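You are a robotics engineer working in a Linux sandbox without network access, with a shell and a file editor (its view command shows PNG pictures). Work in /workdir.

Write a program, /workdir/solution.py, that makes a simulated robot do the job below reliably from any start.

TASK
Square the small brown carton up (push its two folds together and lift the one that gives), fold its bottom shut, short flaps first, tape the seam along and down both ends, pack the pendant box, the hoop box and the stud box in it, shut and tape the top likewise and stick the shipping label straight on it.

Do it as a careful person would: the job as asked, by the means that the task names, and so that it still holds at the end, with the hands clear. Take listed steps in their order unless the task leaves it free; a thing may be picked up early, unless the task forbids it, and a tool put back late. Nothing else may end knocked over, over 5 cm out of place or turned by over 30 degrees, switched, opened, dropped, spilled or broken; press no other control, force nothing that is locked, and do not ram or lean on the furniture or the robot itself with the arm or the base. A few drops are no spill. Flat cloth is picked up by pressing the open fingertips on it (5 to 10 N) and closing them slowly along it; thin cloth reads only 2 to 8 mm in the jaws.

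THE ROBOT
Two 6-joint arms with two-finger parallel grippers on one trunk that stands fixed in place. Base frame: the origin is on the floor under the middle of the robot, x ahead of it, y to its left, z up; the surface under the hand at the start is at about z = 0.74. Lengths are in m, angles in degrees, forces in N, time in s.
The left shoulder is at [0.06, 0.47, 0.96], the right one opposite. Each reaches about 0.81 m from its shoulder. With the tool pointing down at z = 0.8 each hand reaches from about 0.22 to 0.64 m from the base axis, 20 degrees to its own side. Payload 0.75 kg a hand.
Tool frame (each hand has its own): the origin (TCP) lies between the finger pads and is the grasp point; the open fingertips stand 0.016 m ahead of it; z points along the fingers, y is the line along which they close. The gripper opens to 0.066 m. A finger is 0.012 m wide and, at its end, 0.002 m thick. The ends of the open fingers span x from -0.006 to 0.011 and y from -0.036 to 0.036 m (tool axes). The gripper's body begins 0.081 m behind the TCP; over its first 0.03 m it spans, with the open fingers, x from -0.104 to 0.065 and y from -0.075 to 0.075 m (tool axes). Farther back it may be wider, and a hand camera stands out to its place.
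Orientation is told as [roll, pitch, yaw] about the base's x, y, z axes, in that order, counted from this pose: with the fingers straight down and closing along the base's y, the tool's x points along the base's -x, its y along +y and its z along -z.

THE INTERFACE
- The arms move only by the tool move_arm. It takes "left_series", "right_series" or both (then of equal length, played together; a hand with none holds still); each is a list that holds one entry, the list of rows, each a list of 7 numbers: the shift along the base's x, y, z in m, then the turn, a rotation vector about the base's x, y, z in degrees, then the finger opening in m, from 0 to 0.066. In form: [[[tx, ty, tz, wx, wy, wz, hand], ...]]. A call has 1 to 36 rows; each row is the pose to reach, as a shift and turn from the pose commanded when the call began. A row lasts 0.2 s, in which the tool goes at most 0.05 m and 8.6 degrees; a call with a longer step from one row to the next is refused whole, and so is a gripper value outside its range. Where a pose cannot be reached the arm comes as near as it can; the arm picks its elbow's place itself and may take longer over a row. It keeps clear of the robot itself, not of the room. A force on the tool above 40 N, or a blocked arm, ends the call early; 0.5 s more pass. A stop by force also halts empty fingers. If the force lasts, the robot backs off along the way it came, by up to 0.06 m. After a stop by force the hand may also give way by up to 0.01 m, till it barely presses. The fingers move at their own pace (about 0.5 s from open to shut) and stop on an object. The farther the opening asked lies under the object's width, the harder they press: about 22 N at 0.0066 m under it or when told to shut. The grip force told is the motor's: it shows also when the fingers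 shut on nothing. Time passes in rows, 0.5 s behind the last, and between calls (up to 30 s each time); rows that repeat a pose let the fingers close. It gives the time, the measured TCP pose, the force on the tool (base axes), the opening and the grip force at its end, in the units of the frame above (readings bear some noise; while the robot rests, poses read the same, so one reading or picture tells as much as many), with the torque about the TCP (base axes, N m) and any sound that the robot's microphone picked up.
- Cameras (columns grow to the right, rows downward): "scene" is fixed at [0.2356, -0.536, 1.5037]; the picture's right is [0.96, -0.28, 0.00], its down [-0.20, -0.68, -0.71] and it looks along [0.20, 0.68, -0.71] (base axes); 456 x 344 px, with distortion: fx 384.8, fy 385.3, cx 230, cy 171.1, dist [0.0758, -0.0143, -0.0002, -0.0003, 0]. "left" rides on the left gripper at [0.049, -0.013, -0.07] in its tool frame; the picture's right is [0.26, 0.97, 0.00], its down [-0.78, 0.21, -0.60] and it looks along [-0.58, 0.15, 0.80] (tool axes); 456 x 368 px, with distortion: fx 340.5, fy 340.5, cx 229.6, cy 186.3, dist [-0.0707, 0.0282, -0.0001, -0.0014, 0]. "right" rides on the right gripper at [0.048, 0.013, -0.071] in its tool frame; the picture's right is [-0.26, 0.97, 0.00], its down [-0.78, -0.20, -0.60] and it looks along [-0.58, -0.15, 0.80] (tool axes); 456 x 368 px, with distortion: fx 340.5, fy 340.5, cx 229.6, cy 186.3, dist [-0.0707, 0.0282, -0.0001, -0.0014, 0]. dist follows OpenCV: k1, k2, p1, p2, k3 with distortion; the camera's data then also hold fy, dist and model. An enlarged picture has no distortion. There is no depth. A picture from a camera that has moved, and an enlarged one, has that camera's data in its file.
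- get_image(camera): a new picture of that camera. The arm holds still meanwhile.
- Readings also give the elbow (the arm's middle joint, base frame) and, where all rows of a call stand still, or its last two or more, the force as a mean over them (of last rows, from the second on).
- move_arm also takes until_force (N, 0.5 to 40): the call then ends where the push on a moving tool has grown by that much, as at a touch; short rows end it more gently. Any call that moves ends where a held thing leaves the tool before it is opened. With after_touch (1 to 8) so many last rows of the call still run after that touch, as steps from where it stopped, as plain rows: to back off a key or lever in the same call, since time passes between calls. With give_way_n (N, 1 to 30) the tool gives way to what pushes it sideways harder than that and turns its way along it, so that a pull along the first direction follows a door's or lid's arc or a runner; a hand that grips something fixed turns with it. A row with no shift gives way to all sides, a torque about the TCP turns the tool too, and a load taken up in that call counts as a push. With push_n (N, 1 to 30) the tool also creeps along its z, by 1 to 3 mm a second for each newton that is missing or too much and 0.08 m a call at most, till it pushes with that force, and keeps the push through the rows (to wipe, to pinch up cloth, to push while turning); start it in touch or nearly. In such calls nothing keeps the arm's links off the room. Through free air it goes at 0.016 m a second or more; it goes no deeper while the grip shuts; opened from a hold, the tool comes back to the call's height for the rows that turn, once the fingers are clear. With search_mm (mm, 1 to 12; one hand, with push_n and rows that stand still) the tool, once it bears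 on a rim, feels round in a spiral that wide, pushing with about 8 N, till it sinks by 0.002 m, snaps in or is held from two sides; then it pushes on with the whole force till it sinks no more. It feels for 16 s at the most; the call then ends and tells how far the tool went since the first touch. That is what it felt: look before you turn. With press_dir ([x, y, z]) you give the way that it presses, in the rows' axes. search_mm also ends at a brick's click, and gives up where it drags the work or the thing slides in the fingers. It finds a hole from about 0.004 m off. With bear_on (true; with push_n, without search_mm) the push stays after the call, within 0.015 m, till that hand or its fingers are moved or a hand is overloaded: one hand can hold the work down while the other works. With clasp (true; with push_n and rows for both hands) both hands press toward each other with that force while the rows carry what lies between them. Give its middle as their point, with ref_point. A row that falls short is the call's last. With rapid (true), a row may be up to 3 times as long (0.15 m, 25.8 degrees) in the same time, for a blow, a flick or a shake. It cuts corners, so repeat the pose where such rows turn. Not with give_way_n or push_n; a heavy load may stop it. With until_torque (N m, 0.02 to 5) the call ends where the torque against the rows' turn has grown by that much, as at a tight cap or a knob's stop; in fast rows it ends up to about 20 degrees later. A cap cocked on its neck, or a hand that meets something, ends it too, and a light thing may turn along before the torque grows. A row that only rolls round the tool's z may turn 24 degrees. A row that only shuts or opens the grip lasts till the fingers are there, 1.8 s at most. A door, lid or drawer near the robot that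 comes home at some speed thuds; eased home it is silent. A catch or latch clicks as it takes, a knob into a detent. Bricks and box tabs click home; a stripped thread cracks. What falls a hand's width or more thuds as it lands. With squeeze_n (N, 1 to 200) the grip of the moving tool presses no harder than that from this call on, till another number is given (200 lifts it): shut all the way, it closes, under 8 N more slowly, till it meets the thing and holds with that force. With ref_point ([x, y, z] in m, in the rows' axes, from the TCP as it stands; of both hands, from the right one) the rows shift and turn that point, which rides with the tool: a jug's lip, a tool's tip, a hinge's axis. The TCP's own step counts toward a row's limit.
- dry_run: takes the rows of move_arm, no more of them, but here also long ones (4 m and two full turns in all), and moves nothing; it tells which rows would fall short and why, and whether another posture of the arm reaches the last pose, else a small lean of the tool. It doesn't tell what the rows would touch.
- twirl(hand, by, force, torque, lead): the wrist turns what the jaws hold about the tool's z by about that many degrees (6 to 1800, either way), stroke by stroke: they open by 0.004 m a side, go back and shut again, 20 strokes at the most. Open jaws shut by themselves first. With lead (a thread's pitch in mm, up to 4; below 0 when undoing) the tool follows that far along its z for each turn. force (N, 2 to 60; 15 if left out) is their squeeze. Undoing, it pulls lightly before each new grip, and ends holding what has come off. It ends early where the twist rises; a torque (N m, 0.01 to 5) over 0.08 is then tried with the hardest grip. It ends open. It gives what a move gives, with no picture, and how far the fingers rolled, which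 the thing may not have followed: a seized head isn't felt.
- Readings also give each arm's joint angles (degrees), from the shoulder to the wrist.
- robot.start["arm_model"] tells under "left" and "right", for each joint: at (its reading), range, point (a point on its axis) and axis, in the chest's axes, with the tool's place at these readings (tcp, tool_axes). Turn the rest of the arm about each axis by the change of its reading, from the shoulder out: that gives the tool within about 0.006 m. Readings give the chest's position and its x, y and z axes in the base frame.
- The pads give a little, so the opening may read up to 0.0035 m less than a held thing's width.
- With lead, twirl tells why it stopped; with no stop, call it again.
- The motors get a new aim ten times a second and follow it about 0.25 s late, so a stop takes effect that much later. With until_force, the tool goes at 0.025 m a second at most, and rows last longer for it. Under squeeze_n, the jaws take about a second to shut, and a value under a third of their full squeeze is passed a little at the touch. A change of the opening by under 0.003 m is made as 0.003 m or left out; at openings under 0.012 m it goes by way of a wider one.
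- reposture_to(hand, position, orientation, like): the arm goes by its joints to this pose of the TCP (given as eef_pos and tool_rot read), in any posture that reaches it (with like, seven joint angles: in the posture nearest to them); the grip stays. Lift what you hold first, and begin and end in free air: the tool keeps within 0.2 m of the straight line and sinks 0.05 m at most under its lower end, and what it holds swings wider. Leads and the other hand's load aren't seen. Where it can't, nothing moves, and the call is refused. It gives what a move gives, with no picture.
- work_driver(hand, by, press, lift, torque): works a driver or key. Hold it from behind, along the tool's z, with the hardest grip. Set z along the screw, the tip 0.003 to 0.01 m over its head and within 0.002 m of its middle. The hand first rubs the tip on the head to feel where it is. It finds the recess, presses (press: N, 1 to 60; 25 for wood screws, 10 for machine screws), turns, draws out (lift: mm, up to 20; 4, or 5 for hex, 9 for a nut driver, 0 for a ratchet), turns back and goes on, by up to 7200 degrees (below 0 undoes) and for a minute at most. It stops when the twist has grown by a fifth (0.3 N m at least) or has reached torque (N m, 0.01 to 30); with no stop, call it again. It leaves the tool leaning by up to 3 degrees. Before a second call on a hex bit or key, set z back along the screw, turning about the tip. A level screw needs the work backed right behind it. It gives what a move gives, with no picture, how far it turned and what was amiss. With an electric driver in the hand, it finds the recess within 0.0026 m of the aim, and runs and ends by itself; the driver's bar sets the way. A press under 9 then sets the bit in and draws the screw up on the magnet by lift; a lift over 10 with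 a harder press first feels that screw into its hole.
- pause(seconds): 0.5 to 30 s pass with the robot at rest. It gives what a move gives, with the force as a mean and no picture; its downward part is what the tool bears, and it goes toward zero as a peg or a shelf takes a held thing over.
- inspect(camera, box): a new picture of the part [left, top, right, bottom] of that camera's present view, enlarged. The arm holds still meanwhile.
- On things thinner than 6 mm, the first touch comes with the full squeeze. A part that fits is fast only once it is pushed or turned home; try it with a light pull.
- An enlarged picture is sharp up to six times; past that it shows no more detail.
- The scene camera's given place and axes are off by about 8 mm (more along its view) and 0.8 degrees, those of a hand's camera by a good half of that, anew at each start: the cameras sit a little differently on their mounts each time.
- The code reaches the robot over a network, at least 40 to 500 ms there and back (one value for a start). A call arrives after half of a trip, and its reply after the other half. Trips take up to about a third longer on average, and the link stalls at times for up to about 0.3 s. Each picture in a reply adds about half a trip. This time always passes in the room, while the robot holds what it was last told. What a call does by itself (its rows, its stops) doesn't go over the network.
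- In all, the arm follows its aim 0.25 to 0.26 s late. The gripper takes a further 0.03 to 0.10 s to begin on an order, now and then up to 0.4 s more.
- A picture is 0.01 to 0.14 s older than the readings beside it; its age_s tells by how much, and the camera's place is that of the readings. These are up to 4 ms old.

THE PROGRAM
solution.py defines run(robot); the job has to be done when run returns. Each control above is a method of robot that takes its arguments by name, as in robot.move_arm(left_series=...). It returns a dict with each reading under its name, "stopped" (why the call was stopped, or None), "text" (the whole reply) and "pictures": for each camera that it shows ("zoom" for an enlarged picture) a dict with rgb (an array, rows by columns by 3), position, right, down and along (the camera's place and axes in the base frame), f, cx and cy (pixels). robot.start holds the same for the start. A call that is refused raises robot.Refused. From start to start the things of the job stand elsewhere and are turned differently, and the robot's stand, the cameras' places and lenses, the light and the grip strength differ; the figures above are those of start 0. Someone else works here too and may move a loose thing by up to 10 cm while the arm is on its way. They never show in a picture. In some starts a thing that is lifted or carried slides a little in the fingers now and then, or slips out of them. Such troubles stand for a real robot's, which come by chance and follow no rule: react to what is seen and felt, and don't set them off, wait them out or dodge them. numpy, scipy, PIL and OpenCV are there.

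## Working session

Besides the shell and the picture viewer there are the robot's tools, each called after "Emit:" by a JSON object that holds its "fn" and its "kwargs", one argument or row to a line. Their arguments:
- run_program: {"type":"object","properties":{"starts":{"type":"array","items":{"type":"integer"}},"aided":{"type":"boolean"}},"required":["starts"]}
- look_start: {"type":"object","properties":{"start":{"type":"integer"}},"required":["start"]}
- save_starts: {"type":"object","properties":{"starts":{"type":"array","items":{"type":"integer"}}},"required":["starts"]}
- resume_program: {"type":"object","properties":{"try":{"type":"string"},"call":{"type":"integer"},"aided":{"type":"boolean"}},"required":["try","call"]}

Start 0 reads:
time_s: 0.0
left_eef_pos: [0.4086, 0.2829, 1.0212]
left_tool_rot: [0.6, 1.1, -0.2]
left_ft_force: [0.8, 0.8, -0.7]
left_ft_torque: [0.01, -0.05, 0.01]
left_gripper_width: 0.066
left_grip_force: 0.0
left_joint angles: [28.2, 8.1, 0.0, 87.2, 0.0, 86.0, 28.0]
left_elbow: [0.1491, 0.422, 1.249]
right_eef_pos: [0.342, -0.0833, 1.0107]
right_tool_rot: [-1.0, 0.8, 0.4]
right_ft_force: [0.2, 0.2, -0.6]
right_ft_torque: [-0.03, 0.0, 0.01]
right_gripper_width: 0.066
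right_grip_force: 0.0
right_joint angles: [53.9, 25.6, 0.0, 63.4, 0.0, 92.3, 53.4]
right_elbow: [0.168, -0.3221, 1.2051]
chest position: [-0.0, -0.0001, 0.96]
chest axes: [[1.0, 0.0, 0.0], [0.0, 1.0, 0.0], [0.0, 0.0, 1.0]]
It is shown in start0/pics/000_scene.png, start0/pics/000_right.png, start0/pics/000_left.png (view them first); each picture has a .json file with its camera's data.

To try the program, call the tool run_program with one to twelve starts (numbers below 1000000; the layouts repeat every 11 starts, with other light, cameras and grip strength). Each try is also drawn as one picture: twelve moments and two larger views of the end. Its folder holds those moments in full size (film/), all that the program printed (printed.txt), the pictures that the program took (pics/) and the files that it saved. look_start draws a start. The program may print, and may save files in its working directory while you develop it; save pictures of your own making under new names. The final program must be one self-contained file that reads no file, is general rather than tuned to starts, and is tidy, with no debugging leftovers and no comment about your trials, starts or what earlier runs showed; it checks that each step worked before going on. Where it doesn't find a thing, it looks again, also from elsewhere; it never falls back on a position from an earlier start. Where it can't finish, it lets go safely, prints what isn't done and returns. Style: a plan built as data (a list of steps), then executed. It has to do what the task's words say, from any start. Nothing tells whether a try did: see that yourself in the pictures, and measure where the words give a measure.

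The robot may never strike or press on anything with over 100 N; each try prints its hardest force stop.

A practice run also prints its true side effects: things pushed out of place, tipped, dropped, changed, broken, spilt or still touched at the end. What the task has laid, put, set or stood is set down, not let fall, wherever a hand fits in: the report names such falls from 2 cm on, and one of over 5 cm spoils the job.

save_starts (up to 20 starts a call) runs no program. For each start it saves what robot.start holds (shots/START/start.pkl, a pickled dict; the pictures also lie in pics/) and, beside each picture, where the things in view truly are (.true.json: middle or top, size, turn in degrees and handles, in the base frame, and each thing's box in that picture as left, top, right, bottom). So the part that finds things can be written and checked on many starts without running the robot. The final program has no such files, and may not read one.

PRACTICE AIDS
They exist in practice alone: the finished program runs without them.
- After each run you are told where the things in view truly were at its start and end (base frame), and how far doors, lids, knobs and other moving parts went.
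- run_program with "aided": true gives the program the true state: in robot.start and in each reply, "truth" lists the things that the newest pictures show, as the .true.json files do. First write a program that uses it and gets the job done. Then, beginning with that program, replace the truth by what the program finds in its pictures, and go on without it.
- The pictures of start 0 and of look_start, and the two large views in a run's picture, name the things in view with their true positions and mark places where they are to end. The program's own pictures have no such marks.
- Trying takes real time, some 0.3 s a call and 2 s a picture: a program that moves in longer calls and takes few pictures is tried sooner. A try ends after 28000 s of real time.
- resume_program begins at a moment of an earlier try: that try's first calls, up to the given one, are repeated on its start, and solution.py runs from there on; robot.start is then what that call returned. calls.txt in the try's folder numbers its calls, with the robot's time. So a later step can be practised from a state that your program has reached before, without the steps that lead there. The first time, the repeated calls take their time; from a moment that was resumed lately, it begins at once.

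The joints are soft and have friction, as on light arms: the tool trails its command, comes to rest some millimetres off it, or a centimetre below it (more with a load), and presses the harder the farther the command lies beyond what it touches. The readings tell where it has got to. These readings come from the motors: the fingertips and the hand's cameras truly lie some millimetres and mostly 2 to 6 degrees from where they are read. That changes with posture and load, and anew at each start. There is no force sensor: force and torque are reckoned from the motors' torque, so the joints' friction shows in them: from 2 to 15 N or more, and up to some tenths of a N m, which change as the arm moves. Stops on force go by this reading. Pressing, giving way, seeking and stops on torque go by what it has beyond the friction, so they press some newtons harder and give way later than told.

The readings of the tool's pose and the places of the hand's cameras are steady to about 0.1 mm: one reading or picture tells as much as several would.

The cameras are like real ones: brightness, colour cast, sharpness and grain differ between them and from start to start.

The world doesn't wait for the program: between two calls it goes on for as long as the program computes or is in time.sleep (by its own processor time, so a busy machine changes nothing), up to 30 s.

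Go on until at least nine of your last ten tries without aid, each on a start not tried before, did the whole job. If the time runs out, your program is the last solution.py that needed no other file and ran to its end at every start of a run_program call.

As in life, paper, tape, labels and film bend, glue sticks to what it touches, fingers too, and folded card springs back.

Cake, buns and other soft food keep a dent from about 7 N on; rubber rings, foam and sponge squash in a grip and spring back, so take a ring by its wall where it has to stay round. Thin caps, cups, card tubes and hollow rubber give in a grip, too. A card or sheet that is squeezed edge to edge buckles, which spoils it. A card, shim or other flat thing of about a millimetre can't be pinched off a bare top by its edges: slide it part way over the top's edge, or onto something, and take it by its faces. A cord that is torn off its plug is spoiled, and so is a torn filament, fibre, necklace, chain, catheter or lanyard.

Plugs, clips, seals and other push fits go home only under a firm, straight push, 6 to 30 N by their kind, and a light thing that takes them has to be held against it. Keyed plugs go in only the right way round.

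```bash
cd /workdir; ls -laR . | head -50; cat start0/pics/*.json; nproc; free -g
```

```text
.:
total 16
drwxr-xr-x  4 agent agent 4096 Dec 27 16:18 .
drwxr-xr-x 22 root  root  4096 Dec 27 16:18 ..
drwxr-xr-x  2 agent agent 4096 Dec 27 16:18 pics
drwxr-xr-x  3 agent agent 4096 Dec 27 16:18 start0

./pics:
total 8
drwxr-xr-x 2 agent agent 4096 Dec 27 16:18 .
drwxr-xr-x 4 agent agent 4096 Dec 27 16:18 ..

./start0:
total 12
drwxr-xr-x 3 agent agent 4096 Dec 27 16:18 .
drwxr-xr-x 4 agent agent 4096 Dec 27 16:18 ..
drwxr-xr-x 2 agent agent 4096 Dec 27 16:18 pics

./start0/pics:
total 684
drwxr-xr-x 2 agent agent   4096 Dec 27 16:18 .
drwxr-xr-x 3 agent agent   4096 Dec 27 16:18 ..
-rw-r--r-- 1 agent agent    275 Jan  1  1970 000_left.json
-rw-r--r-- 1 agent agent 246689 Jan  1  1970 000_left.png
-rw-r--r-- 1 agent agent    279 Jan  1  1970 000_right.json
-rw-r--r-- 1 agent agent 207700 Jan  1  1970 000_right.png
-rw-r--r-- 1 agent agent    277 Jan  1  1970 000_scene.json
-rw-r--r-- 1 agent agent 221091 Jan  1  1970 000_scene.png
{"position": [0.3606, 0.2699, 1.0906], "right": [-0.2544, 0.967, 0.0147], "down": [0.7865, 0.198, 0.585], "along": [0.5628, 0.1604, -0.8109], "f": 340.5, "cx": 229.6, "cy": 186.3, "fy": 340.5, "dist": [-0.0707, 0.0282, -0.0001, -0.0014, 0], "model": "radial", "age_s": 0.038}{"position": [0.2946, -0.0688, 1.083], "right": [0.2472, 0.9688, -0.0204], "down": [0.7841, -0.1876, 0.5915], "along": [0.5692, -0.1622, -0.806], "f": 340.5, "cx": 229.6, "cy": 186.3, "fy": 340.5, "dist": [-0.0707, 0.0282, -0.0001, -0.0014, 0], "model": "radial", "age_s": 0.036}{"position": [0.2356, -0.536, 1.5037], "right": [0.9602, -0.2792, 0.0], "down": [-0.1978, -0.6804, -0.7056], "along": [0.197, 0.6776, -0.7086], "f": 384.8, "cx": 230.0, "cy": 171.1, "fy": 385.3, "dist": [0.0758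, -0.0143, -0.0002, -0.0003, 0], "model": "radial", "age_s": 0.033}2
               total        used        free      shared  buff/cache   available
Mem:               3           0           3           0           0           3
Swap:              0           0           0
```

View /workdir/start0/pics/000_scene.png

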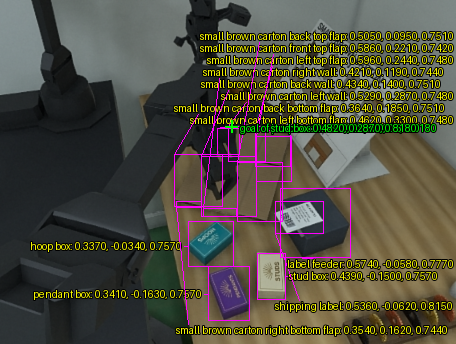

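View /workdir/start0/pics/000_right.png

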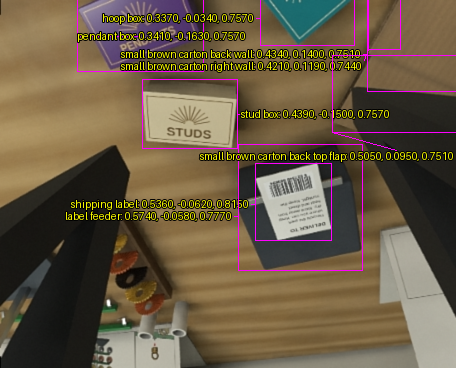

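View /workdir/start0/pics/000_left.png

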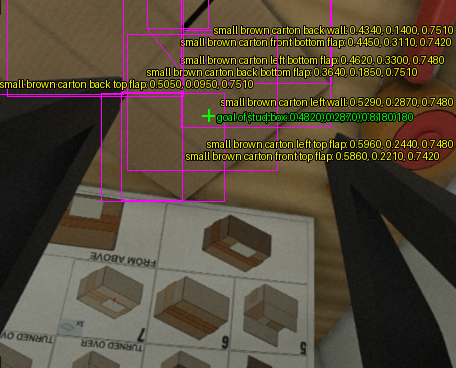

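Emit:
{"fn": "save_starts", "kwargs": {
  "starts": [0,1,2,3,4,5,6,7,8,9,10]
}}

```text
shots/0: start.pkl, pics/000_scene.true.json, pics/000_right.true.json, pics/000_left.true.json
shots/1: start.pkl, pics/000_scene.true.json, pics/000_right.true.json, pics/000_left.true.json
shots/2: start.pkl, pics/000_scene.true.json, pics/000_right.true.json, pics/000_left.true.json
shots/3: start.pkl, pics/000_scene.true.json, pics/000_right.true.json, pics/000_left.true.json
shots/4: start.pkl, pics/000_scene.true.json, pics/000_right.true.json, pics/000_left.true.json
shots/5: start.pkl, pics/000_scene.true.json, pics/000_right.true.json, pics/000_left.true.json
shots/6: start.pkl, pics/000_scene.true.json, pics/000_right.true.json, pics/000_left.true.json
shots/7: start.pkl, pics/000_scene.true.json, pics/000_right.true.json, pics/000_left.true.json
shots/8: start.pkl, pics/000_scene.true.json, pics/000_right.true.json, pics/000_left.true.json
shots/9: start.pkl, pics/000_scene.true.json, pics/000_right.true.json, pics/000_left.true.json
shots/10: start.pkl, pics/000_scene.true.json, pics/000_right.true.json, pics/000_left.true.json
```

```bash
cd /workdir; ls shots/0 shots/0/pics; python3 -c "
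import pickle,json
d=pickle.load(open('shots/0/start.pkl','rb'))
for k,v in d.items():
    if k=='pictures':
        for c,p in v.items(): print(c,{kk:(vv.shape if hasattr(vv,'shape') else vv) for kk,vv in p.items()})
    else: print(k, v)
"; cat shots/0/pics/000_scene.true.json; python3 --version; pip list 2>/dev/null
```

```text
shots/0:
pics
start.pkl

shots/0/pics:
000_left.json
000_left.png
000_left.true.json
000_right.json
000_right.png
000_right.true.json
000_scene.json
000_scene.png
000_scene.true.json
stopped None
text time_s: 0.0
left_eef_pos: [0.4086, 0.2829, 1.0212]
left_tool_rot: [0.6, 1.1, -0.2]
left_ft_force: [0.8, 0.8, -0.7]
left_ft_torque: [0.01, -0.05, 0.01]
left_gripper_width: 0.066
left_grip_force: 0.0
left_joint angles: [28.2, 8.1, 0.0, 87.2, 0.0, 86.0, 28.0]
left_elbow: [0.1491, 0.422, 1.249]
right_eef_pos: [0.342, -0.0833, 1.0107]
right_tool_rot: [-1.0, 0.8, 0.4]
right_ft_force: [0.2, 0.2, -0.6]
right_ft_torque: [-0.03, 0.0, 0.01]
right_gripper_width: 0.066
right_grip_force: 0.0
right_joint angles: [53.9, 25.6, 0.0, 63.4, 0.0, 92.3, 53.4]
right_elbow: [0.168, -0.3221, 1.2051]
chest position: [-0.0, -0.0001, 0.96]
chest axes: [[1.0, 0.0, 0.0], [0.0, 1.0, 0.0], [0.0, 0.0, 1.0]]
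time_s 0.0
left_eef_pos [0.4086, 0.2829, 1.0212]
left_tool_rot [0.6, 1.1, -0.2]
left_ft_force [0.8, 0.8, -0.7]
left_ft_torque [0.01, -0.05, 0.01]
left_gripper_width 0.066
left_grip_force 0.0
left_joint angles [28.2, 8.1, 0.0, 87.2, 0.0, 86.0, 28.0]
left_elbow [0.1491, 0.422, 1.249]
right_eef_pos [0.342, -0.0833, 1.0107]
right_tool_rot [-1.0, 0.8, 0.4]
right_ft_force [0.2, 0.2, -0.6]
right_ft_torque [-0.03, 0.0, 0.01]
right_gripper_width 0.066
right_grip_force 0.0
right_joint angles [53.9, 25.6, 0.0, 63.4, 0.0, 92.3, 53.4]
right_elbow [0.168, -0.3221, 1.2051]
chest position [-0.0, -0.0001, 0.96]
chest axes [[1.0, 0.0, 0.0], [0.0, 1.0, 0.0], [0.0, 0.0, 1.0]]
scene {'position': (3,), 'right': (3,), 'down': (3,), 'along': (3,), 'f': 384.8, 'cx': 230.0, 'cy': 171.1, 'fy': 385.3, 'dist': (5,), 'model': 'radial', 'age_s': 0.033, 'rgb': (344, 456, 3)}
right {'position': (3,), 'right': (3,), 'down': (3,), 'along': (3,), 'f': 340.5, 'cx': 229.6, 'cy': 186.3, 'fy': 340.5, 'dist': (5,), 'model': 'radial', 'age_s': 0.036, 'rgb': (368, 456, 3)}
left {'position': (3,), 'right': (3,), 'down': (3,), 'along': (3,), 'f': 340.5, 'cx': 229.6, 'cy': 186.3, 'fy': 340.5, 'dist': (5,), 'model': 'radial', 'age_s': 0.038, 'rgb': (368, 456, 3)}
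arm_model {'left': {'at': [28.22, 8.12, 0.0, 87.18, 0.0, 86.0, 28.01], 'range': [[-175.0, 175.0], [-104.0, 70.0], [0.0, 0.0], [2.0, 178.0], [-175.0, 175.0], [-105.0, 126.0], [-175.0, 175.0]], 'point': [[0.06, 0.47, -0.048], [0.06, 0.47, 0.0], [0.06, 0.47, 0.0], [0.1493, 0.4221, 0.2886], [0.3248, 0.3279, 0.2701], [0.4125, 0.2809, 0.2609], [0.4104, 0.282, 0.1561]], 'axis': [[0.0, 0.0, -1.0], [0.4728, 0.8812, 0.0], [0.0, 0.0, 0.0], [0.4728, 0.8812, 0.0], [-0.8774, 0.4708, 0.0924], [0.4728, 0.8812, -0.0001], [0.0201, -0.0107, 0.9997]], 'slides': [False, False, False, False, False, False, False], 'tcp': [0.4086, 0.283, 0.0612], 'tool_axes': [[-0.9998, 0.0027, 0.0193], [0.0029, 0.9999, 0.0106], [-0.0193, 0.0107, -0.9998]]}, 'right': {'at': [53.88, 25.55, 0.0, 63.43, 0.04, 92.31, 53.41], 'range': [[-175.0, 175.0], [-104.0, 70.0], [0.0, 0.0], [2.0, 178.0], [-175.0, 175.0], [-105.0, 126.0], [-175.0, 175.0]], 'point': [[0.06, -0.47, -0.0481], [0.06, -0.47, 0.0], [0.06, -0.47, 0.0], [0.1679, -0.3221, 0.245], [0.2858, -0.1605, 0.2485], [0.3448, -0.0798, 0.2503], [0.3433, -0.0816, 0.1456]], 'axis': [[0.0, 0.0, 1.0], [-0.8078, 0.5894, 0.0], [0.0, 0.0, 0.0], [-0.8078, 0.5894, 0.0], [0.5894, 0.8077, 0.0178], [-0.8078, 0.5894, 0.0006], [-0.0138, -0.0178, -0.9997]], 'slides': [False, False, False, False, False, False, False], 'tcp': [0.3421, -0.0833, 0.0506], 'tool_axes': [[-0.9999, -0.0074, 0.0131], [-0.0076, 0.9998, -0.0177], [-0.013, -0.0178, -0.9998]]}}
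{"time_s": 0.0, "things": [{"name": "pendant box", "centre": [0.341, -0.163, 0.757], "size": [0.09, 0.055, 0.034], "yaw": 95.0, "tilt": 0, "foot_top_z": [0.74, 0.774], "box": [208, 266, 249, 320]}, {"name": "small brown carton inside", "top": [0.482, 0.287, 0.818], "size": [0.188, 0.138], "yaw": -123.0}, {"name": "hoop box", "centre": [0.337, -0.034, 0.757], "size": [0.09, 0.055, 0.034], "yaw": -151.0, "tilt": 0, "foot_top_z": [0.74, 0.774], "box": [188, 221, 233, 266]}, {"name": "stud box", "centre": [0.439, -0.15, 0.757], "size": [0.09, 0.055, 0.034], "yaw": 72.0, "tilt": 0, "foot_top_z": [0.74, 0.774], "box": [257, 253, 285, 299]}, {"name": "shipping label", "centre": [0.536, -0.062, 0.815], "size": [0.06, 0.09, 0.0], "yaw": -85.0, "tilt": 0, "foot_top_z": [0.814, 0.816], "box": [275, 201, 323, 233]}, {"name": "small brown carton left bottom flap", "centre": [0.462, 0.33, 0.748], "handles": [[0.424, 0.326, 0.749]], "moves": "turns", "axis": [-0.54, -0.84, 0.03], "pivot": [0.494, 0.31, 0.748], "now": 0.0, "shut_open": [90.0, 0.0], "box": [217, 128, 239, 154]}, {"name": "small brown carton front bottom flap", "centre": [0.445, 0.311, 0.742], "handles": [[0.437, 0.355, 0.742]], "moves": "turns", "axis": [0.54, 0.84, 0.0], "pivot": [0.477, 0.291, 0.742], "now": 0.0, "shut_open": [90.0, 0.0]}, {"name": "small brown carton back bottom flap", "centre": [0.364, 0.185, 0.751], "handles": [[0.321, 0.174, 0.751]], "moves": "turns", "axis": [-0.54, -0.84, 0.0], "pivot": [0.396, 0.165, 0.751], "now": 0.0, "shut_open": [90.0, 0.0], "box": [174, 154, 222, 206]}, {"name": "small brown carton left wall", "centre": [0.529, 0.287, 0.748], "moves": "turns", "axis": [-0.84, 0.54, 0.0], "pivot": [0.488, 0.224, 0.749], "now": 2.0, "shut_open": [90.0, 0.0], "box": [228, 126, 265, 161]}, {"name":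 "small brown carton back wall", "centre": [0.434, 0.14, 0.751], "moves": "turns", "axis": [-0.84, 0.54, 0.0], "pivot": [0.38, 0.056, 0.749], "now": 178.0, "shut_open": [90.0, 0.0], "box": [201, 156, 256, 216]}, {"name": "small brown carton right bottom flap", "centre": [0.354, 0.162, 0.744], "handles": [[0.341, 0.198, 0.744]], "moves": "turns", "axis": [0.54, 0.84, -0.03], "pivot": [0.386, 0.141, 0.744], "now": -0.0, "shut_open": [90.0, 0.0], "box": [176, 201, 201, 207]}, {"name": "small brown carton right wall", "centre": [0.421, 0.119, 0.744], "moves": "turns", "axis": [-0.84, 0.54, 0.0], "pivot": [0.461, 0.182, 0.743], "now": 2.0, "shut_open": [90.0, 0.0], "box": [203, 208, 236, 216]}, {"name": "small brown carton left top flap", "centre": [0.596, 0.244, 0.748], "handles": [[0.621, 0.228, 0.748]], "moves": "turns", "axis": [0.54, 0.84, -0.03], "pivot": [0.564, 0.265, 0.748], "now": 0.0, "shut_open": [90.0, 0.0], "box": [255, 130, 290, 166]}, {"name": "label feeder", "centre": [0.574, -0.058, 0.777], "size": [0.12, 0.118, 0.075], "yaw": -85.0, "tilt": 0, "foot_top_z": [0.74, 0.815], "box": [280, 188, 350, 257]}, {"name": "small brown carton front top flap", "centre": [0.586, 0.221, 0.742], "handles": [[0.611, 0.205, 0.742]], "moves": "turns", "axis": [-0.54, -0.84, 0.0], "pivot": [0.554, 0.241, 0.742], "now": 0.0, "shut_open": [90.0, 0.0], "box": [256, 136, 291, 181]}, {"name": "small brown carton back top flap", "centre": [0.505, 0.095, 0.751], "handles": [[0.53, 0.079, 0.751]], "moves": "turns", "axis": [0.54, 0.84, 0.0], "pivot": [0.473, 0.115, 0.751], "now": 0.0, "shut_open": [90.0, 0.0], "box": [237, 162, 282, 221]}]}Python 3.13.15
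```

```bash
cd /workdir; python3 -c "
import numpy, scipy, cv2, PIL; print(numpy.__version__, scipy.__version__, cv2.__version__, PIL.__version__)
from PIL import Image
W=456;H=368
im=Image.new('RGB',(W*4,344*3))
for i in range(11):
    im.paste(Image.open(f'shots/{i}/pics/000_scene.png'),((i%4)*W,(i//4)*344))
im.save('pics/m.png')
"; python3 -c "import matplotlib" ; python3 -c "import mujoco"; which gcc
```

```text
2.3.5 1.16.1 4.12.0 12.3.0Traceback (most recent call last):
  File "<string>", line 1, in <module>
    import matplotlib
ModuleNotFoundError: No module named 'matplotlib'
which: no gcc in (/usr/local/sbin:/usr/local/bin:/usr/sbin:/usr/bin:/sbin:/bin)
```

View /workdir/pics/m.png

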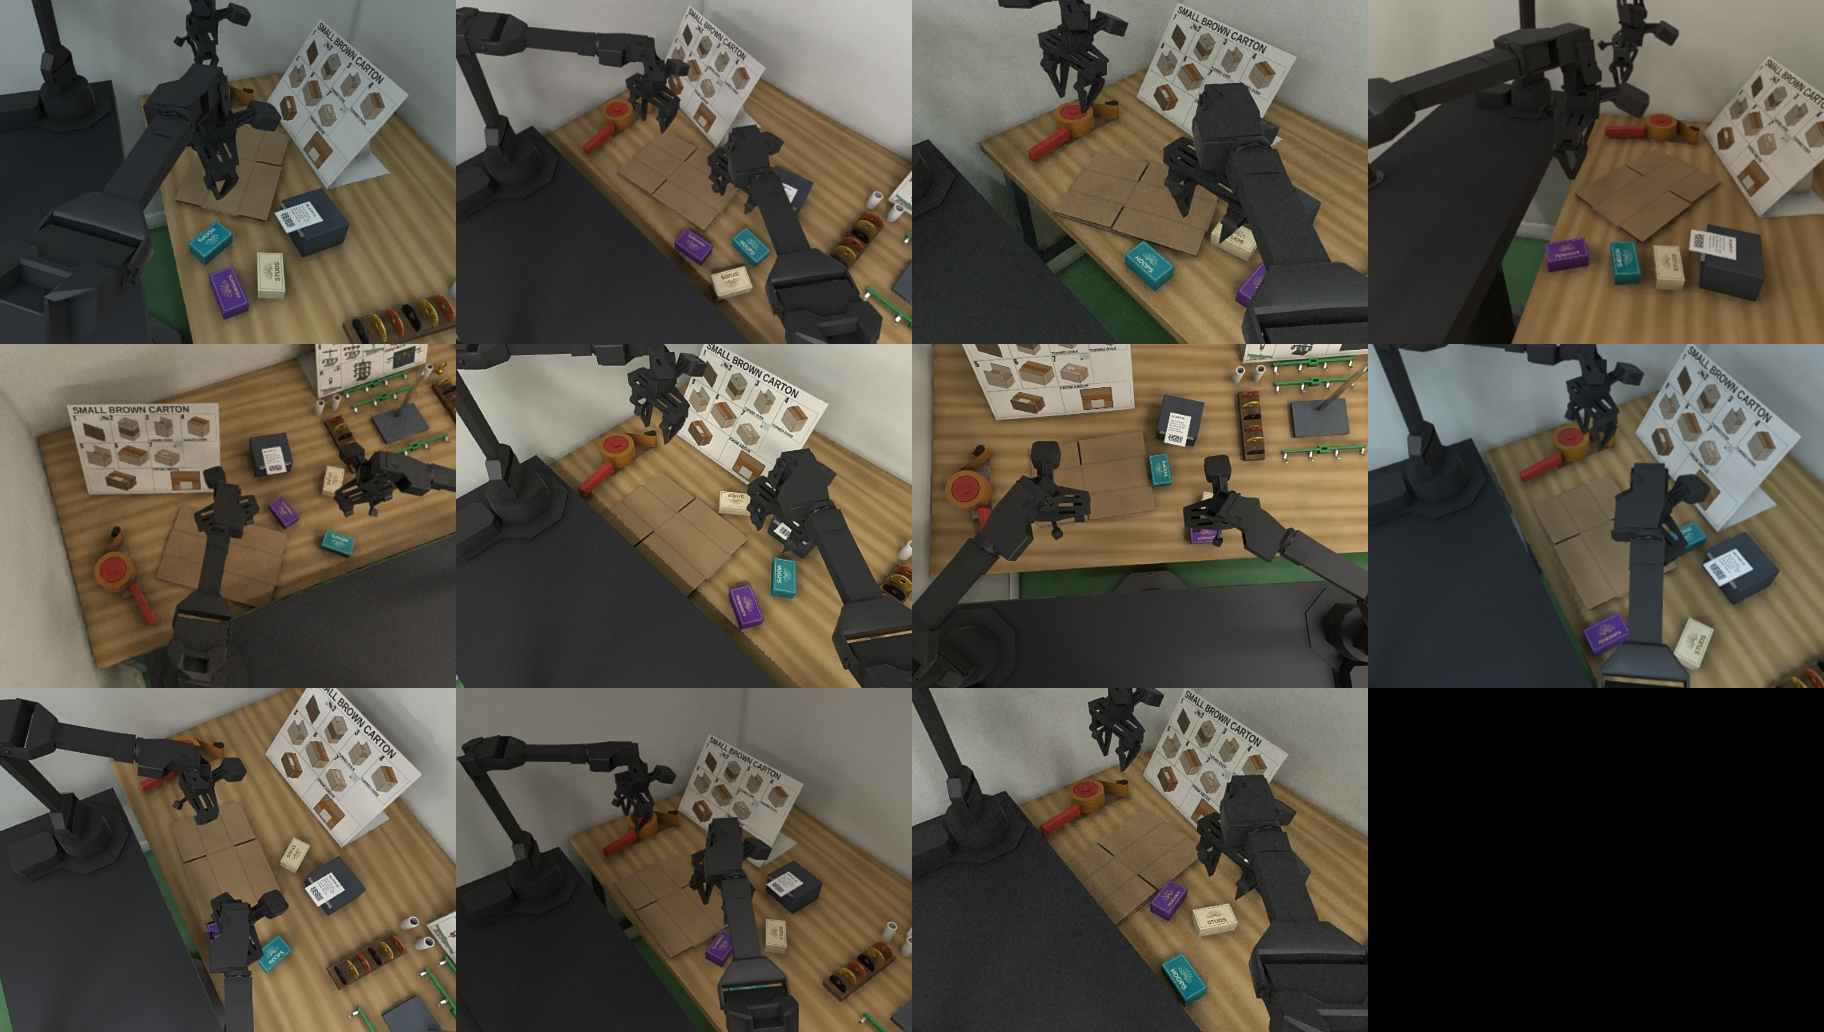

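```bash
cd /workdir; python3 -c "
import json,pickle
for i in range(11):
    T={}
    for c in ['scene','left','right']:
        for t in json.load(open(f'shots/{i}/pics/000_{c}.true.json'))['things']:
            T[t['name']]=t
    d=pickle.load(open(f'shots/{i}/start.pkl','rb'))
    print('---',i, 'cam',d['pictures']['scene']['position'], d['pictures']['scene']['f'], d['left_eef_pos'], d['right_eef_pos'], d['chest position'])
    for n,t in T.items():
        if 'flap' in n or 'wall' in n: continue
        print('  ',n,t.get('centre',t.get('top')),t.get('yaw'), t.get('size') if i<3 else '', t.get('handles',''))
"
cat > solution.py <<'E'
import numpy as np
def run(robot):
    r=robot.inspect(camera='scene',box=[60,50,230,160])
    r=robot.inspect(camera='scene',box=[60,55,145,112])
    r=robot.inspect(camera='scene',box=[140,55,225,112])
    r=robot.inspect(camera='scene',box=[70,98,155,155])
    r=robot.inspect(camera='scene',box=[140,98,225,155])
    r=robot.inspect(camera='scene',box=[70,175,180,285])
    print(r['text'])
    print(r['pictures']['zoom'].keys(), r['pictures']['zoom']['rgb'].shape)
    print([x for x in dir(robot) if not x.startswith('_')])
E
```

```text
--- 0 cam [ 0.2356 -0.536   1.5037] 384.8 [0.4086, 0.2829, 1.0212] [0.342, -0.0833, 1.0107] [-0.0, -0.0001, 0.96]
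   pendant box [0.341, -0.163, 0.757] 95.0 [0.09, 0.055, 0.034] 
   small brown carton inside [0.482, 0.287, 0.818] -123.0 [0.188, 0.138] 
   hoop box [0.337, -0.034, 0.757] -151.0 [0.09, 0.055, 0.034] 
   stud box [0.439, -0.15, 0.757] 72.0 [0.09, 0.055, 0.034] 
   shipping label [0.536, -0.062, 0.815] -85.0 [0.06, 0.09, 0.0] 
   label feeder [0.574, -0.058, 0.777] -85.0 [0.12, 0.118, 0.075] 
--- 1 cam [-0.0402 -0.303   1.6457] 353.2 [0.3591, 0.2146, 1.0039] [0.3421, -0.082, 0.9799] [0.0002, -0.0002, 0.9601]
   small brown carton [0.415, 0.256, 0.742] -82.0 [0.2, 0.091, 0.004] 
   pendant box [0.272, -0.022, 0.757] 99.0 [0.09, 0.055, 0.034] 
   small brown carton inside [0.376, 0.25, 0.818] -82.0 [0.188, 0.138] 
   hoop box [0.381, -0.129, 0.757] -95.0 [0.09, 0.055, 0.034] 
   stud box [0.269, -0.157, 0.757] 151.0 [0.09, 0.055, 0.034] 
   shipping label [0.536, -0.104, 0.815] -77.0 [0.06, 0.09, 0.0] 
   label feeder [0.573, -0.095, 0.777] -77.0 [0.12, 0.118, 0.075] 
--- 2 cam [-0.0284 -0.3646  1.4973] 442.9 [0.3532, 0.225, 1.0577] [0.3295, -0.1255, 1.0251] [-0.0, 0.0001, 0.9601]
   small brown carton [0.449, 0.245, 0.742] -64.0 [0.2, 0.091, 0.004] 
   pendant box [0.477, -0.169, 0.757] 6.0 [0.09, 0.055, 0.034] 
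   small brown carton inside [0.413, 0.228, 0.819] -64.0 [0.188, 0.138] 
   hoop box [0.354, 0.016, 0.757] -90.0 [0.09, 0.055, 0.034] 
   stud box [0.539, -0.058, 0.757] -76.0 [0.09, 0.055, 0.034] 
   shipping label [0.619, -0.081, 0.815] -91.0 [0.06, 0.09, 0.0] 
   label feeder [0.657, -0.082, 0.777] -91.0 [0.12, 0.118, 0.075] 
--- 3 cam [ 0.4577 -0.6027  1.3877] 365.4 [0.378, 0.2418, 1.0415] [0.338, -0.0996, 1.0318] [-0.0, -0.0001, 0.9602]
   pendant box [0.304, -0.074, 0.757] 21.0  
   small brown carton inside [0.486, 0.291, 0.819] -127.0  
   hoop box [0.433, -0.074, 0.757] -76.0  
   stud box [0.525, -0.069, 0.757] 97.0  
   shipping label [0.609, -0.041, 0.815] -96.0  
--- 4 cam [-0.0243  0.4415  2.0803] 454.2 [0.3659, 0.2973, 1.0008] [0.2871, -0.0159, 1.0421] [-0.0002, 0.0, 0.96]
   pendant box [0.44, 0.081, 0.757] 13.0  
   small brown carton inside [0.391, 0.392, 0.818] -127.0  
   hoop box [0.287, -0.03, 0.757] 49.0  
   stud box [0.482, -0.109, 0.757] 145.0  
   shipping label [0.594, 0.053, 0.815] -101.0  
   red tape gun [0.404, 0.604, 0.769] 10.0  [[0.315, 0.571, 0.769]]
   black fan pendant [0.505, -0.215, 0.77] -90.0  
--- 5 cam [-0.0696 -0.2207  1.6116] 375.7 [0.3326, 0.2538, 1.0629] [0.3455, -0.0656, 0.9837] [0.0, 0.0001, 0.9599]
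   pendant box [0.284, -0.09, 0.757] -120.0  
   small brown carton inside [0.28, 0.275, 0.818] -90.0  
   hoop box [0.411, -0.108, 0.757] -145.0  
   stud box [0.503, 0.13, 0.757] 129.0  
   shipping label [0.513, -0.05, 0.815] -90.0  
   label feeder [0.551, -0.05, 0.777] -90.0  
   copper fan pendant [0.527, -0.315, 0.77] -90.0  
--- 6 cam [0.2275 0.0426 1.8038] 360.6 [0.3613, 0.2101, 1.0485] [0.3287, -0.1285, 0.9976] [-0.0002, 0.0001, 0.96]
   small brown carton [0.503, 0.249, 0.742] -84.0  
   pendant box [0.326, -0.148, 0.757] -89.0  
   small brown carton inside [0.464, 0.245, 0.818] -84.0  
   hoop box [0.521, -0.03, 0.757] 5.0  
   stud box [0.41, -0.189, 0.757] -104.0  
   shipping label [0.622, -0.084, 0.815] -106.0  
   black fan pendant [0.555, -0.315, 0.77] -90.0  
   gold fan pendant [0.591, -0.315, 0.77] -90.0  
--- 7 cam [ 0.0985 -0.3564  1.6534] 425.9 [0.3942, 0.2696, 1.0259] [0.35, -0.0271, 0.9975] [-0.0, -0.0001, 0.96]
   pendant box [0.26, -0.044, 0.757] 0.0  
   small brown carton inside [0.33, 0.275, 0.818] -90.0  
   hoop box [0.549, 0.082, 0.757] -180.0  
   stud box [0.413, -0.146, 0.757] 34.0  
   shipping label [0.563, -0.05, 0.815] -90.0  
--- 8 cam [ 0.2148 -0.0944  1.744 ] 351.9 [0.3508, 0.3307, 0.9856] [0.2854, 0.0216, 0.9451] [-0.0001, 0.0, 0.9598]
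   pendant box [0.268, 0.061, 0.757] 78.0  
   small brown carton inside [0.355, 0.357, 0.818] -97.0  
   hoop box [0.376, -0.038, 0.757] 11.0  
   stud box [0.581, 0.184, 0.757] -147.0  
   shipping label [0.581, 0.043, 0.815] -86.0  
--- 9 cam [-0.1244 -0.5048  1.7946] 454.2 [0.3134, 0.3439, 1.0425] [0.2856, -0.0356, 1.0759] [-0.0001, 0.0001, 0.9601]
   small brown carton [0.389, 0.345, 0.742] -92.0  
   pendant box [0.392, 0.043, 0.757] -158.0  
   small brown carton inside [0.349, 0.346, 0.819] -92.0  
   hoop box [0.362, -0.093, 0.757] 152.0  
   stud box [0.539, -0.011, 0.757] 48.0  
   shipping label [0.658, 0.084, 0.815] -90.0  
--- 10 cam [-0.0444 -0.3472  1.5366] 392.2 [0.3544, 0.2872, 1.0406] [0.3403, -0.0903, 0.9918] [0.0, -0.0001, 0.9599]
   pendant box [0.347, 0.066, 0.757] 19.0  
   small brown carton inside [0.286, 0.181, 0.819] 8.0  
   hoop box [0.242, -0.111, 0.757] -96.0  
   stud box [0.395, -0.042, 0.757] -25.0  
   shipping label [0.57, -0.018, 0.815] -106.0  
   black fan pendant [0.455, -0.315, 0.77] -90.0  
   label feeder [0.607, -0.029, 0.777] -106.0  
   red tape gun [0.354, 0.504, 0.769] 10.0  [[0.265, 0.471, 0.769]]
```

Emit:
{"fn": "run_program", "kwargs": {
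  "starts": [4],
  "aided": true
}}

```text
start 4: the program ran to its end; ended at 1 s after 6 calls; force stops 0; side effects: none; picture: runs/002_start4/film.png
truly, at the start (base frame, m): pendant box middle [0.44, 0.081, 0.757], turned 13.0 degrees; small brown carton inside top [0.391, 0.392, 0.818], turned -127.0 degrees; hoop box middle [0.287, -0.03, 0.757], turned 49.0 degrees; stud box middle [0.482, -0.109, 0.757], turned 145.0 degrees; shipping label middle [0.594, 0.053, 0.815], turned -101.0 degrees; small brown carton back wall middle [0.334, 0.248, 0.751], turned to 178.0 degrees (shut 90.0, open 0.0); small brown carton back bottom flap middle [0.266, 0.298, 0.751], turned to 0.0 degrees (shut 90.0, open 0.0); small brown carton back top flap middle [0.401, 0.198, 0.751], turned to 0.0 degrees (shut 90.0, open 0.0); small brown carton left wall middle [0.438, 0.388, 0.748], turned to 2.0 degrees (shut 90.0, open 0.0); small brown carton right top flap middle [0.383, 0.18, 0.744], turned to -0.0 degrees (shut 90.0, open 0.0); small brown carton front bottom flap middle [0.356, 0.418, 0.742], turned to 0.0 degrees (shut 90.0, open 0.0); small brown carton left bottom flap middle [0.374, 0.436, 0.748], turned to 0.0 degrees (shut 90.0, open 0.0); small brown carton front top flap middle [0.49, 0.318, 0.742], turned to 0.0 degrees (shut 90.0, open 0.0); small brown carton left top flap middle [0.502, 0.341, 0.748], turned to 0.0 degrees (shut 90.0, open 0.0); red tape gun middle [0.404, 0.604, 0.769], turned 10.0 degrees; black fan pendant middle [0.505, -0.215, 0.77], turned -90.0 degrees
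truly, at the end (base frame, m): small brown carton middle [0.423, 0.368, 0.742], turned -127.0 degrees; pendant box middle [0.44, 0.081, 0.757], turned 13.0 degrees; small brown carton inside top [0.391, 0.392, 0.818], turned -127.0 degrees; hoop box middle [0.287, -0.03, 0.757], turned 49.0 degrees; stud box middle [0.482, -0.109, 0.757], turned 145.0 degrees; shipping label middle [0.594, 0.053, 0.815], turned -101.0 degrees; small brown carton back wall middle [0.334, 0.248, 0.751], turned to 178.0 degrees (shut 90.0, open 0.0); small brown carton back bottom flap middle [0.266, 0.298, 0.751], turned to 0.0 degrees (shut 90.0, open 0.0); small brown carton back top flap middle [0.401, 0.198, 0.751], turned to 0.0 degrees (shut 90.0, open 0.0); small brown carton left wall middle [0.438, 0.388, 0.748], turned to 2.0 degrees (shut 90.0, open 0.0); small brown carton right top flap middle [0.383, 0.18, 0.744], turned to -0.0 degrees (shut 90.0, open 0.0); small brown carton front bottom flap middle [0.356, 0.418, 0.742], turned to 0.0 degrees (shut 90.0, open 0.0); small brown carton left bottom flap middle [0.374, 0.436, 0.748], turned to 0.0 degrees (shut 90.0, open 0.0); small brown carton front top flap middle [0.49, 0.318, 0.742], turned to 0.0 degrees (shut 90.0, open 0.0); small brown carton left top flap middle [0.502, 0.341, 0.748], turned to 0.0 degrees (shut 90.0, open 0.0); red tape gun middle [0.404, 0.604, 0.769], turned 10.0 degrees
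truly, parts that move: small brown carton back wall turns from 90 (shut) to 0 (open) degrees: 178 at the start, 178 to 178 on the way, 178 at the end; small brown carton back bottom flap turns from 90 (shut) to 0 (open) degrees: 0 at the start, 0 to 0 on the way, 0 at the end; small brown carton back top flap turns from 90 (shut) to 0 (open) degrees: 0 at the start, 0 to 0 on the way, 0 at the end; small brown carton left wall turns from 90 (shut) to 0 (open) degrees: 2 at the start, 2 to 2 on the way, 2 at the end; small brown carton right top flap turns from 90 (shut) to 0 (open) degrees: -0 at the start, -0 to -0 on the way, -0 at the end; small brown carton front bottom flap turns from 90 (shut) to 0 (open) degrees: 0 at the start, 0 to 0 on the way, 0 at the end; small brown carton left bottom flap turns from 90 (shut) to 0 (open) degrees: 0 at the start, 0 to 0 on the way, 0 at the end; small brown carton front top flap turns from 90 (shut) to 0 (open) degrees: 0 at the start, 0 to 0 on the way, 0 at the end
3.18 times; it has an f, cx and cy of its own
dict_keys(['position', 'right', 'down', 'along', 'f', 'cx', 'cy', 'age_s', 'rgb']) (347, 456, 3)
['Refused', 'start']
```

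```bash
cd /workdir; ls runs/002_start4 runs/002_start4/*; cat runs/002_start4/calls.txt; python3 -c "
from PIL import Image
import glob
fs=sorted(glob.glob('runs/002_start4/pics/*zoom*.png'))
print(fs)
im=Image.new('RGB',(456*3,460*2))
for i,f in enumerate(fs):
    im.paste(Image.open(f),((i%3)*456,(i//3)*460))
im.save('pics/m.png')
"
```

```text
runs/002_start4/calls.txt
runs/002_start4/film.png
runs/002_start4/printed.txt
runs/002_start4/solution.py

runs/002_start4:
calls.txt
film
film.png
pics
printed.txt
solution.py

runs/002_start4/film:
00_0s.png
01_0s.png
02_0s.png
03_0s.png
04_0s.png
05_0s.png
06_1s.png
07_1s.png
08_1s.png
09_1s.png
10_1s.png
11_1s.png

runs/002_start4/pics:
000_left.json
000_left.png
000_right.json
000_right.png
000_scene.json
000_scene.png
001_zoom.json
001_zoom.png
002_zoom.json
002_zoom.png
003_zoom.json
003_zoom.png
004_zoom.json
004_zoom.png
005_zoom.json
005_zoom.png
006_zoom.json
006_zoom.png
1 0.1 s inspect
2 0.3 s inspect
3 0.6 s inspect
4 0.8 s inspect
5 1.1 s inspect
6 1.3 s inspect
['runs/002_start4/pics/001_zoom.png', 'runs/002_start4/pics/002_zoom.png', 'runs/002_start4/pics/003_zoom.png', 'runs/002_start4/pics/004_zoom.png', 'runs/002_start4/pics/005_zoom.png', 'runs/002_start4/pics/006_zoom.png']
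```

View /workdir/pics/m.png

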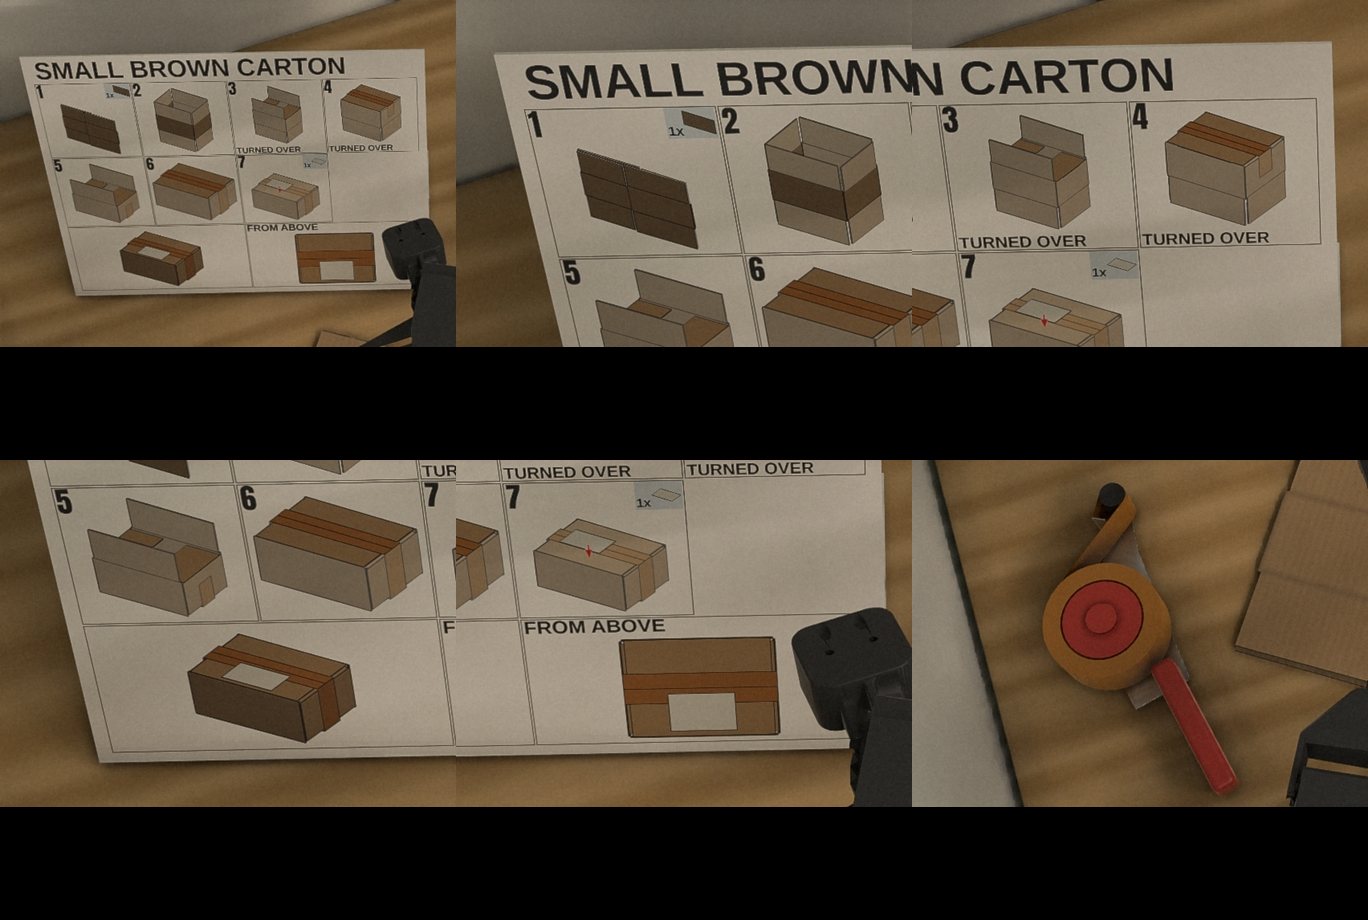

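```bash
cd /workdir; python3 -c "
import json,pickle,numpy as np
np.set_printoptions(precision=4,suppress=True)
from collections import defaultdict
A=defaultdict(list)
for i in range(11):
    T={}
    for c in ['scene','left','right']:
        for t in json.load(open(f'shots/{i}/pics/000_{c}.true.json'))['things']:
            T[t['name']]=t
    ins=T['small brown carton inside']; y=np.radians(ins['yaw'])
    R=np.array([[np.cos(y),-np.sin(y),0],[np.sin(y),np.cos(y),0],[0,0,1]])
    o=np.array(ins['top']); o[2]=0.74
    for n,t in T.items():
        if 'carton' in n and 'inside' not in n:
            row=list(R.T@(np.array(t['centre'])-o))
            if 'pivot' in t: row+=list(R.T@(np.array(t['pivot'])-o))+list(R.T@np.array(t['axis']))
            if 'handles' in t: row+=list(R.T@(np.array(t['handles'][0])-o))
            A[n].append(row)
        if 'gun' in n: print(t)
        if 'feeder' in n and i<2: print(t)
for n,v in sorted(A.items()):
    v=np.array(v); print(n,len(v),v.mean(0), 'sd',v.std(0).max().round(4))
"
```

```text
{'name': 'label feeder', 'centre': [0.574, -0.058, 0.777], 'size': [0.12, 0.118, 0.075], 'yaw': -85.0, 'tilt': 0, 'foot_top_z': [0.74, 0.815], 'box': [238, 144, 362, 270]}
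{'name': 'label feeder', 'centre': [0.573, -0.095, 0.777], 'size': [0.12, 0.118, 0.075], 'yaw': -77.0, 'tilt': 0, 'foot_top_z': [0.74, 0.815], 'box': [198, 160, 342, 299]}
{'name': 'red tape gun', 'centre': [0.404, 0.604, 0.769], 'size': [0.307, 0.125, 0.058], 'yaw': 10.0, 'tilt': 0, 'foot_top_z': [0.74, 0.798], 'handles': [[0.315, 0.571, 0.769]]}
{'name': 'red tape gun', 'centre': [0.354, 0.504, 0.769], 'size': [0.307, 0.125, 0.058], 'yaw': 10.0, 'tilt': 0, 'foot_top_z': [0.74, 0.798], 'handles': [[0.265, 0.471, 0.769]]}
small brown carton 4 [-0.0001  0.0396  0.002 ] sd 0.0004
small brown carton back bottom flap 11 [ 0.15   -0.044   0.011   0.15   -0.0057  0.011   1.0004  0.0021  0.
  0.1824 -0.0736  0.011 ] sd 0.0037
small brown carton back top flap 10 [ 0.1494  0.124   0.011   0.1496  0.0858  0.011  -0.9999 -0.0028  0.
  0.1493  0.1539  0.011 ] sd 0.0031
small brown carton back wall 11 [ 0.1499  0.04    0.011   0.2498  0.0401  0.009   0.0021 -1.0004  0.    ] sd 0.0037
small brown carton front bottom flap 11 [ 0.0002 -0.0442  0.002   0.0001 -0.006   0.002  -1.0004 -0.0021  0.
 -0.0321 -0.0742  0.002 ] sd 0.0037
small brown carton front top flap 11 [-0.0002  0.1236  0.002  -0.0002  0.0854  0.002   1.0004  0.0021  0.
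 -0.0003  0.1532  0.002 ] sd 0.0037
small brown carton left bottom flap 11 [-0.025  -0.0403  0.008  -0.0251 -0.0021  0.008   0.9991  0.0014  0.03
 -0.001  -0.0702  0.009 ] sd 0.0046
small brown carton left top flap 11 [-0.0253  0.1195  0.008  -0.0254  0.0814  0.008  -0.9991 -0.0014 -0.03
 -0.0254  0.1494  0.008 ] sd 0.0046
small brown carton left wall 11 [-0.0252  0.0395  0.008   0.05    0.0396  0.009   0.0021 -1.0004  0.    ] sd 0.0037
small brown carton right bottom flap 8 [ 0.1752 -0.0398  0.004   0.1753 -0.0017  0.004  -0.9987 -0.0015 -0.03
  0.1513 -0.0697  0.004 ] sd 0.0054
small brown carton right top flap 5 [0.1748 0.1202 0.004  0.1751 0.0819 0.004  0.9994 0.0012 0.03   0.1749
 0.1502 0.004 ] sd 0.0011
small brown carton right wall 5 [ 0.1751  0.0404  0.004   0.0999  0.04    0.0034  0.0027 -0.9993  0.    ] sd 0.0019
```

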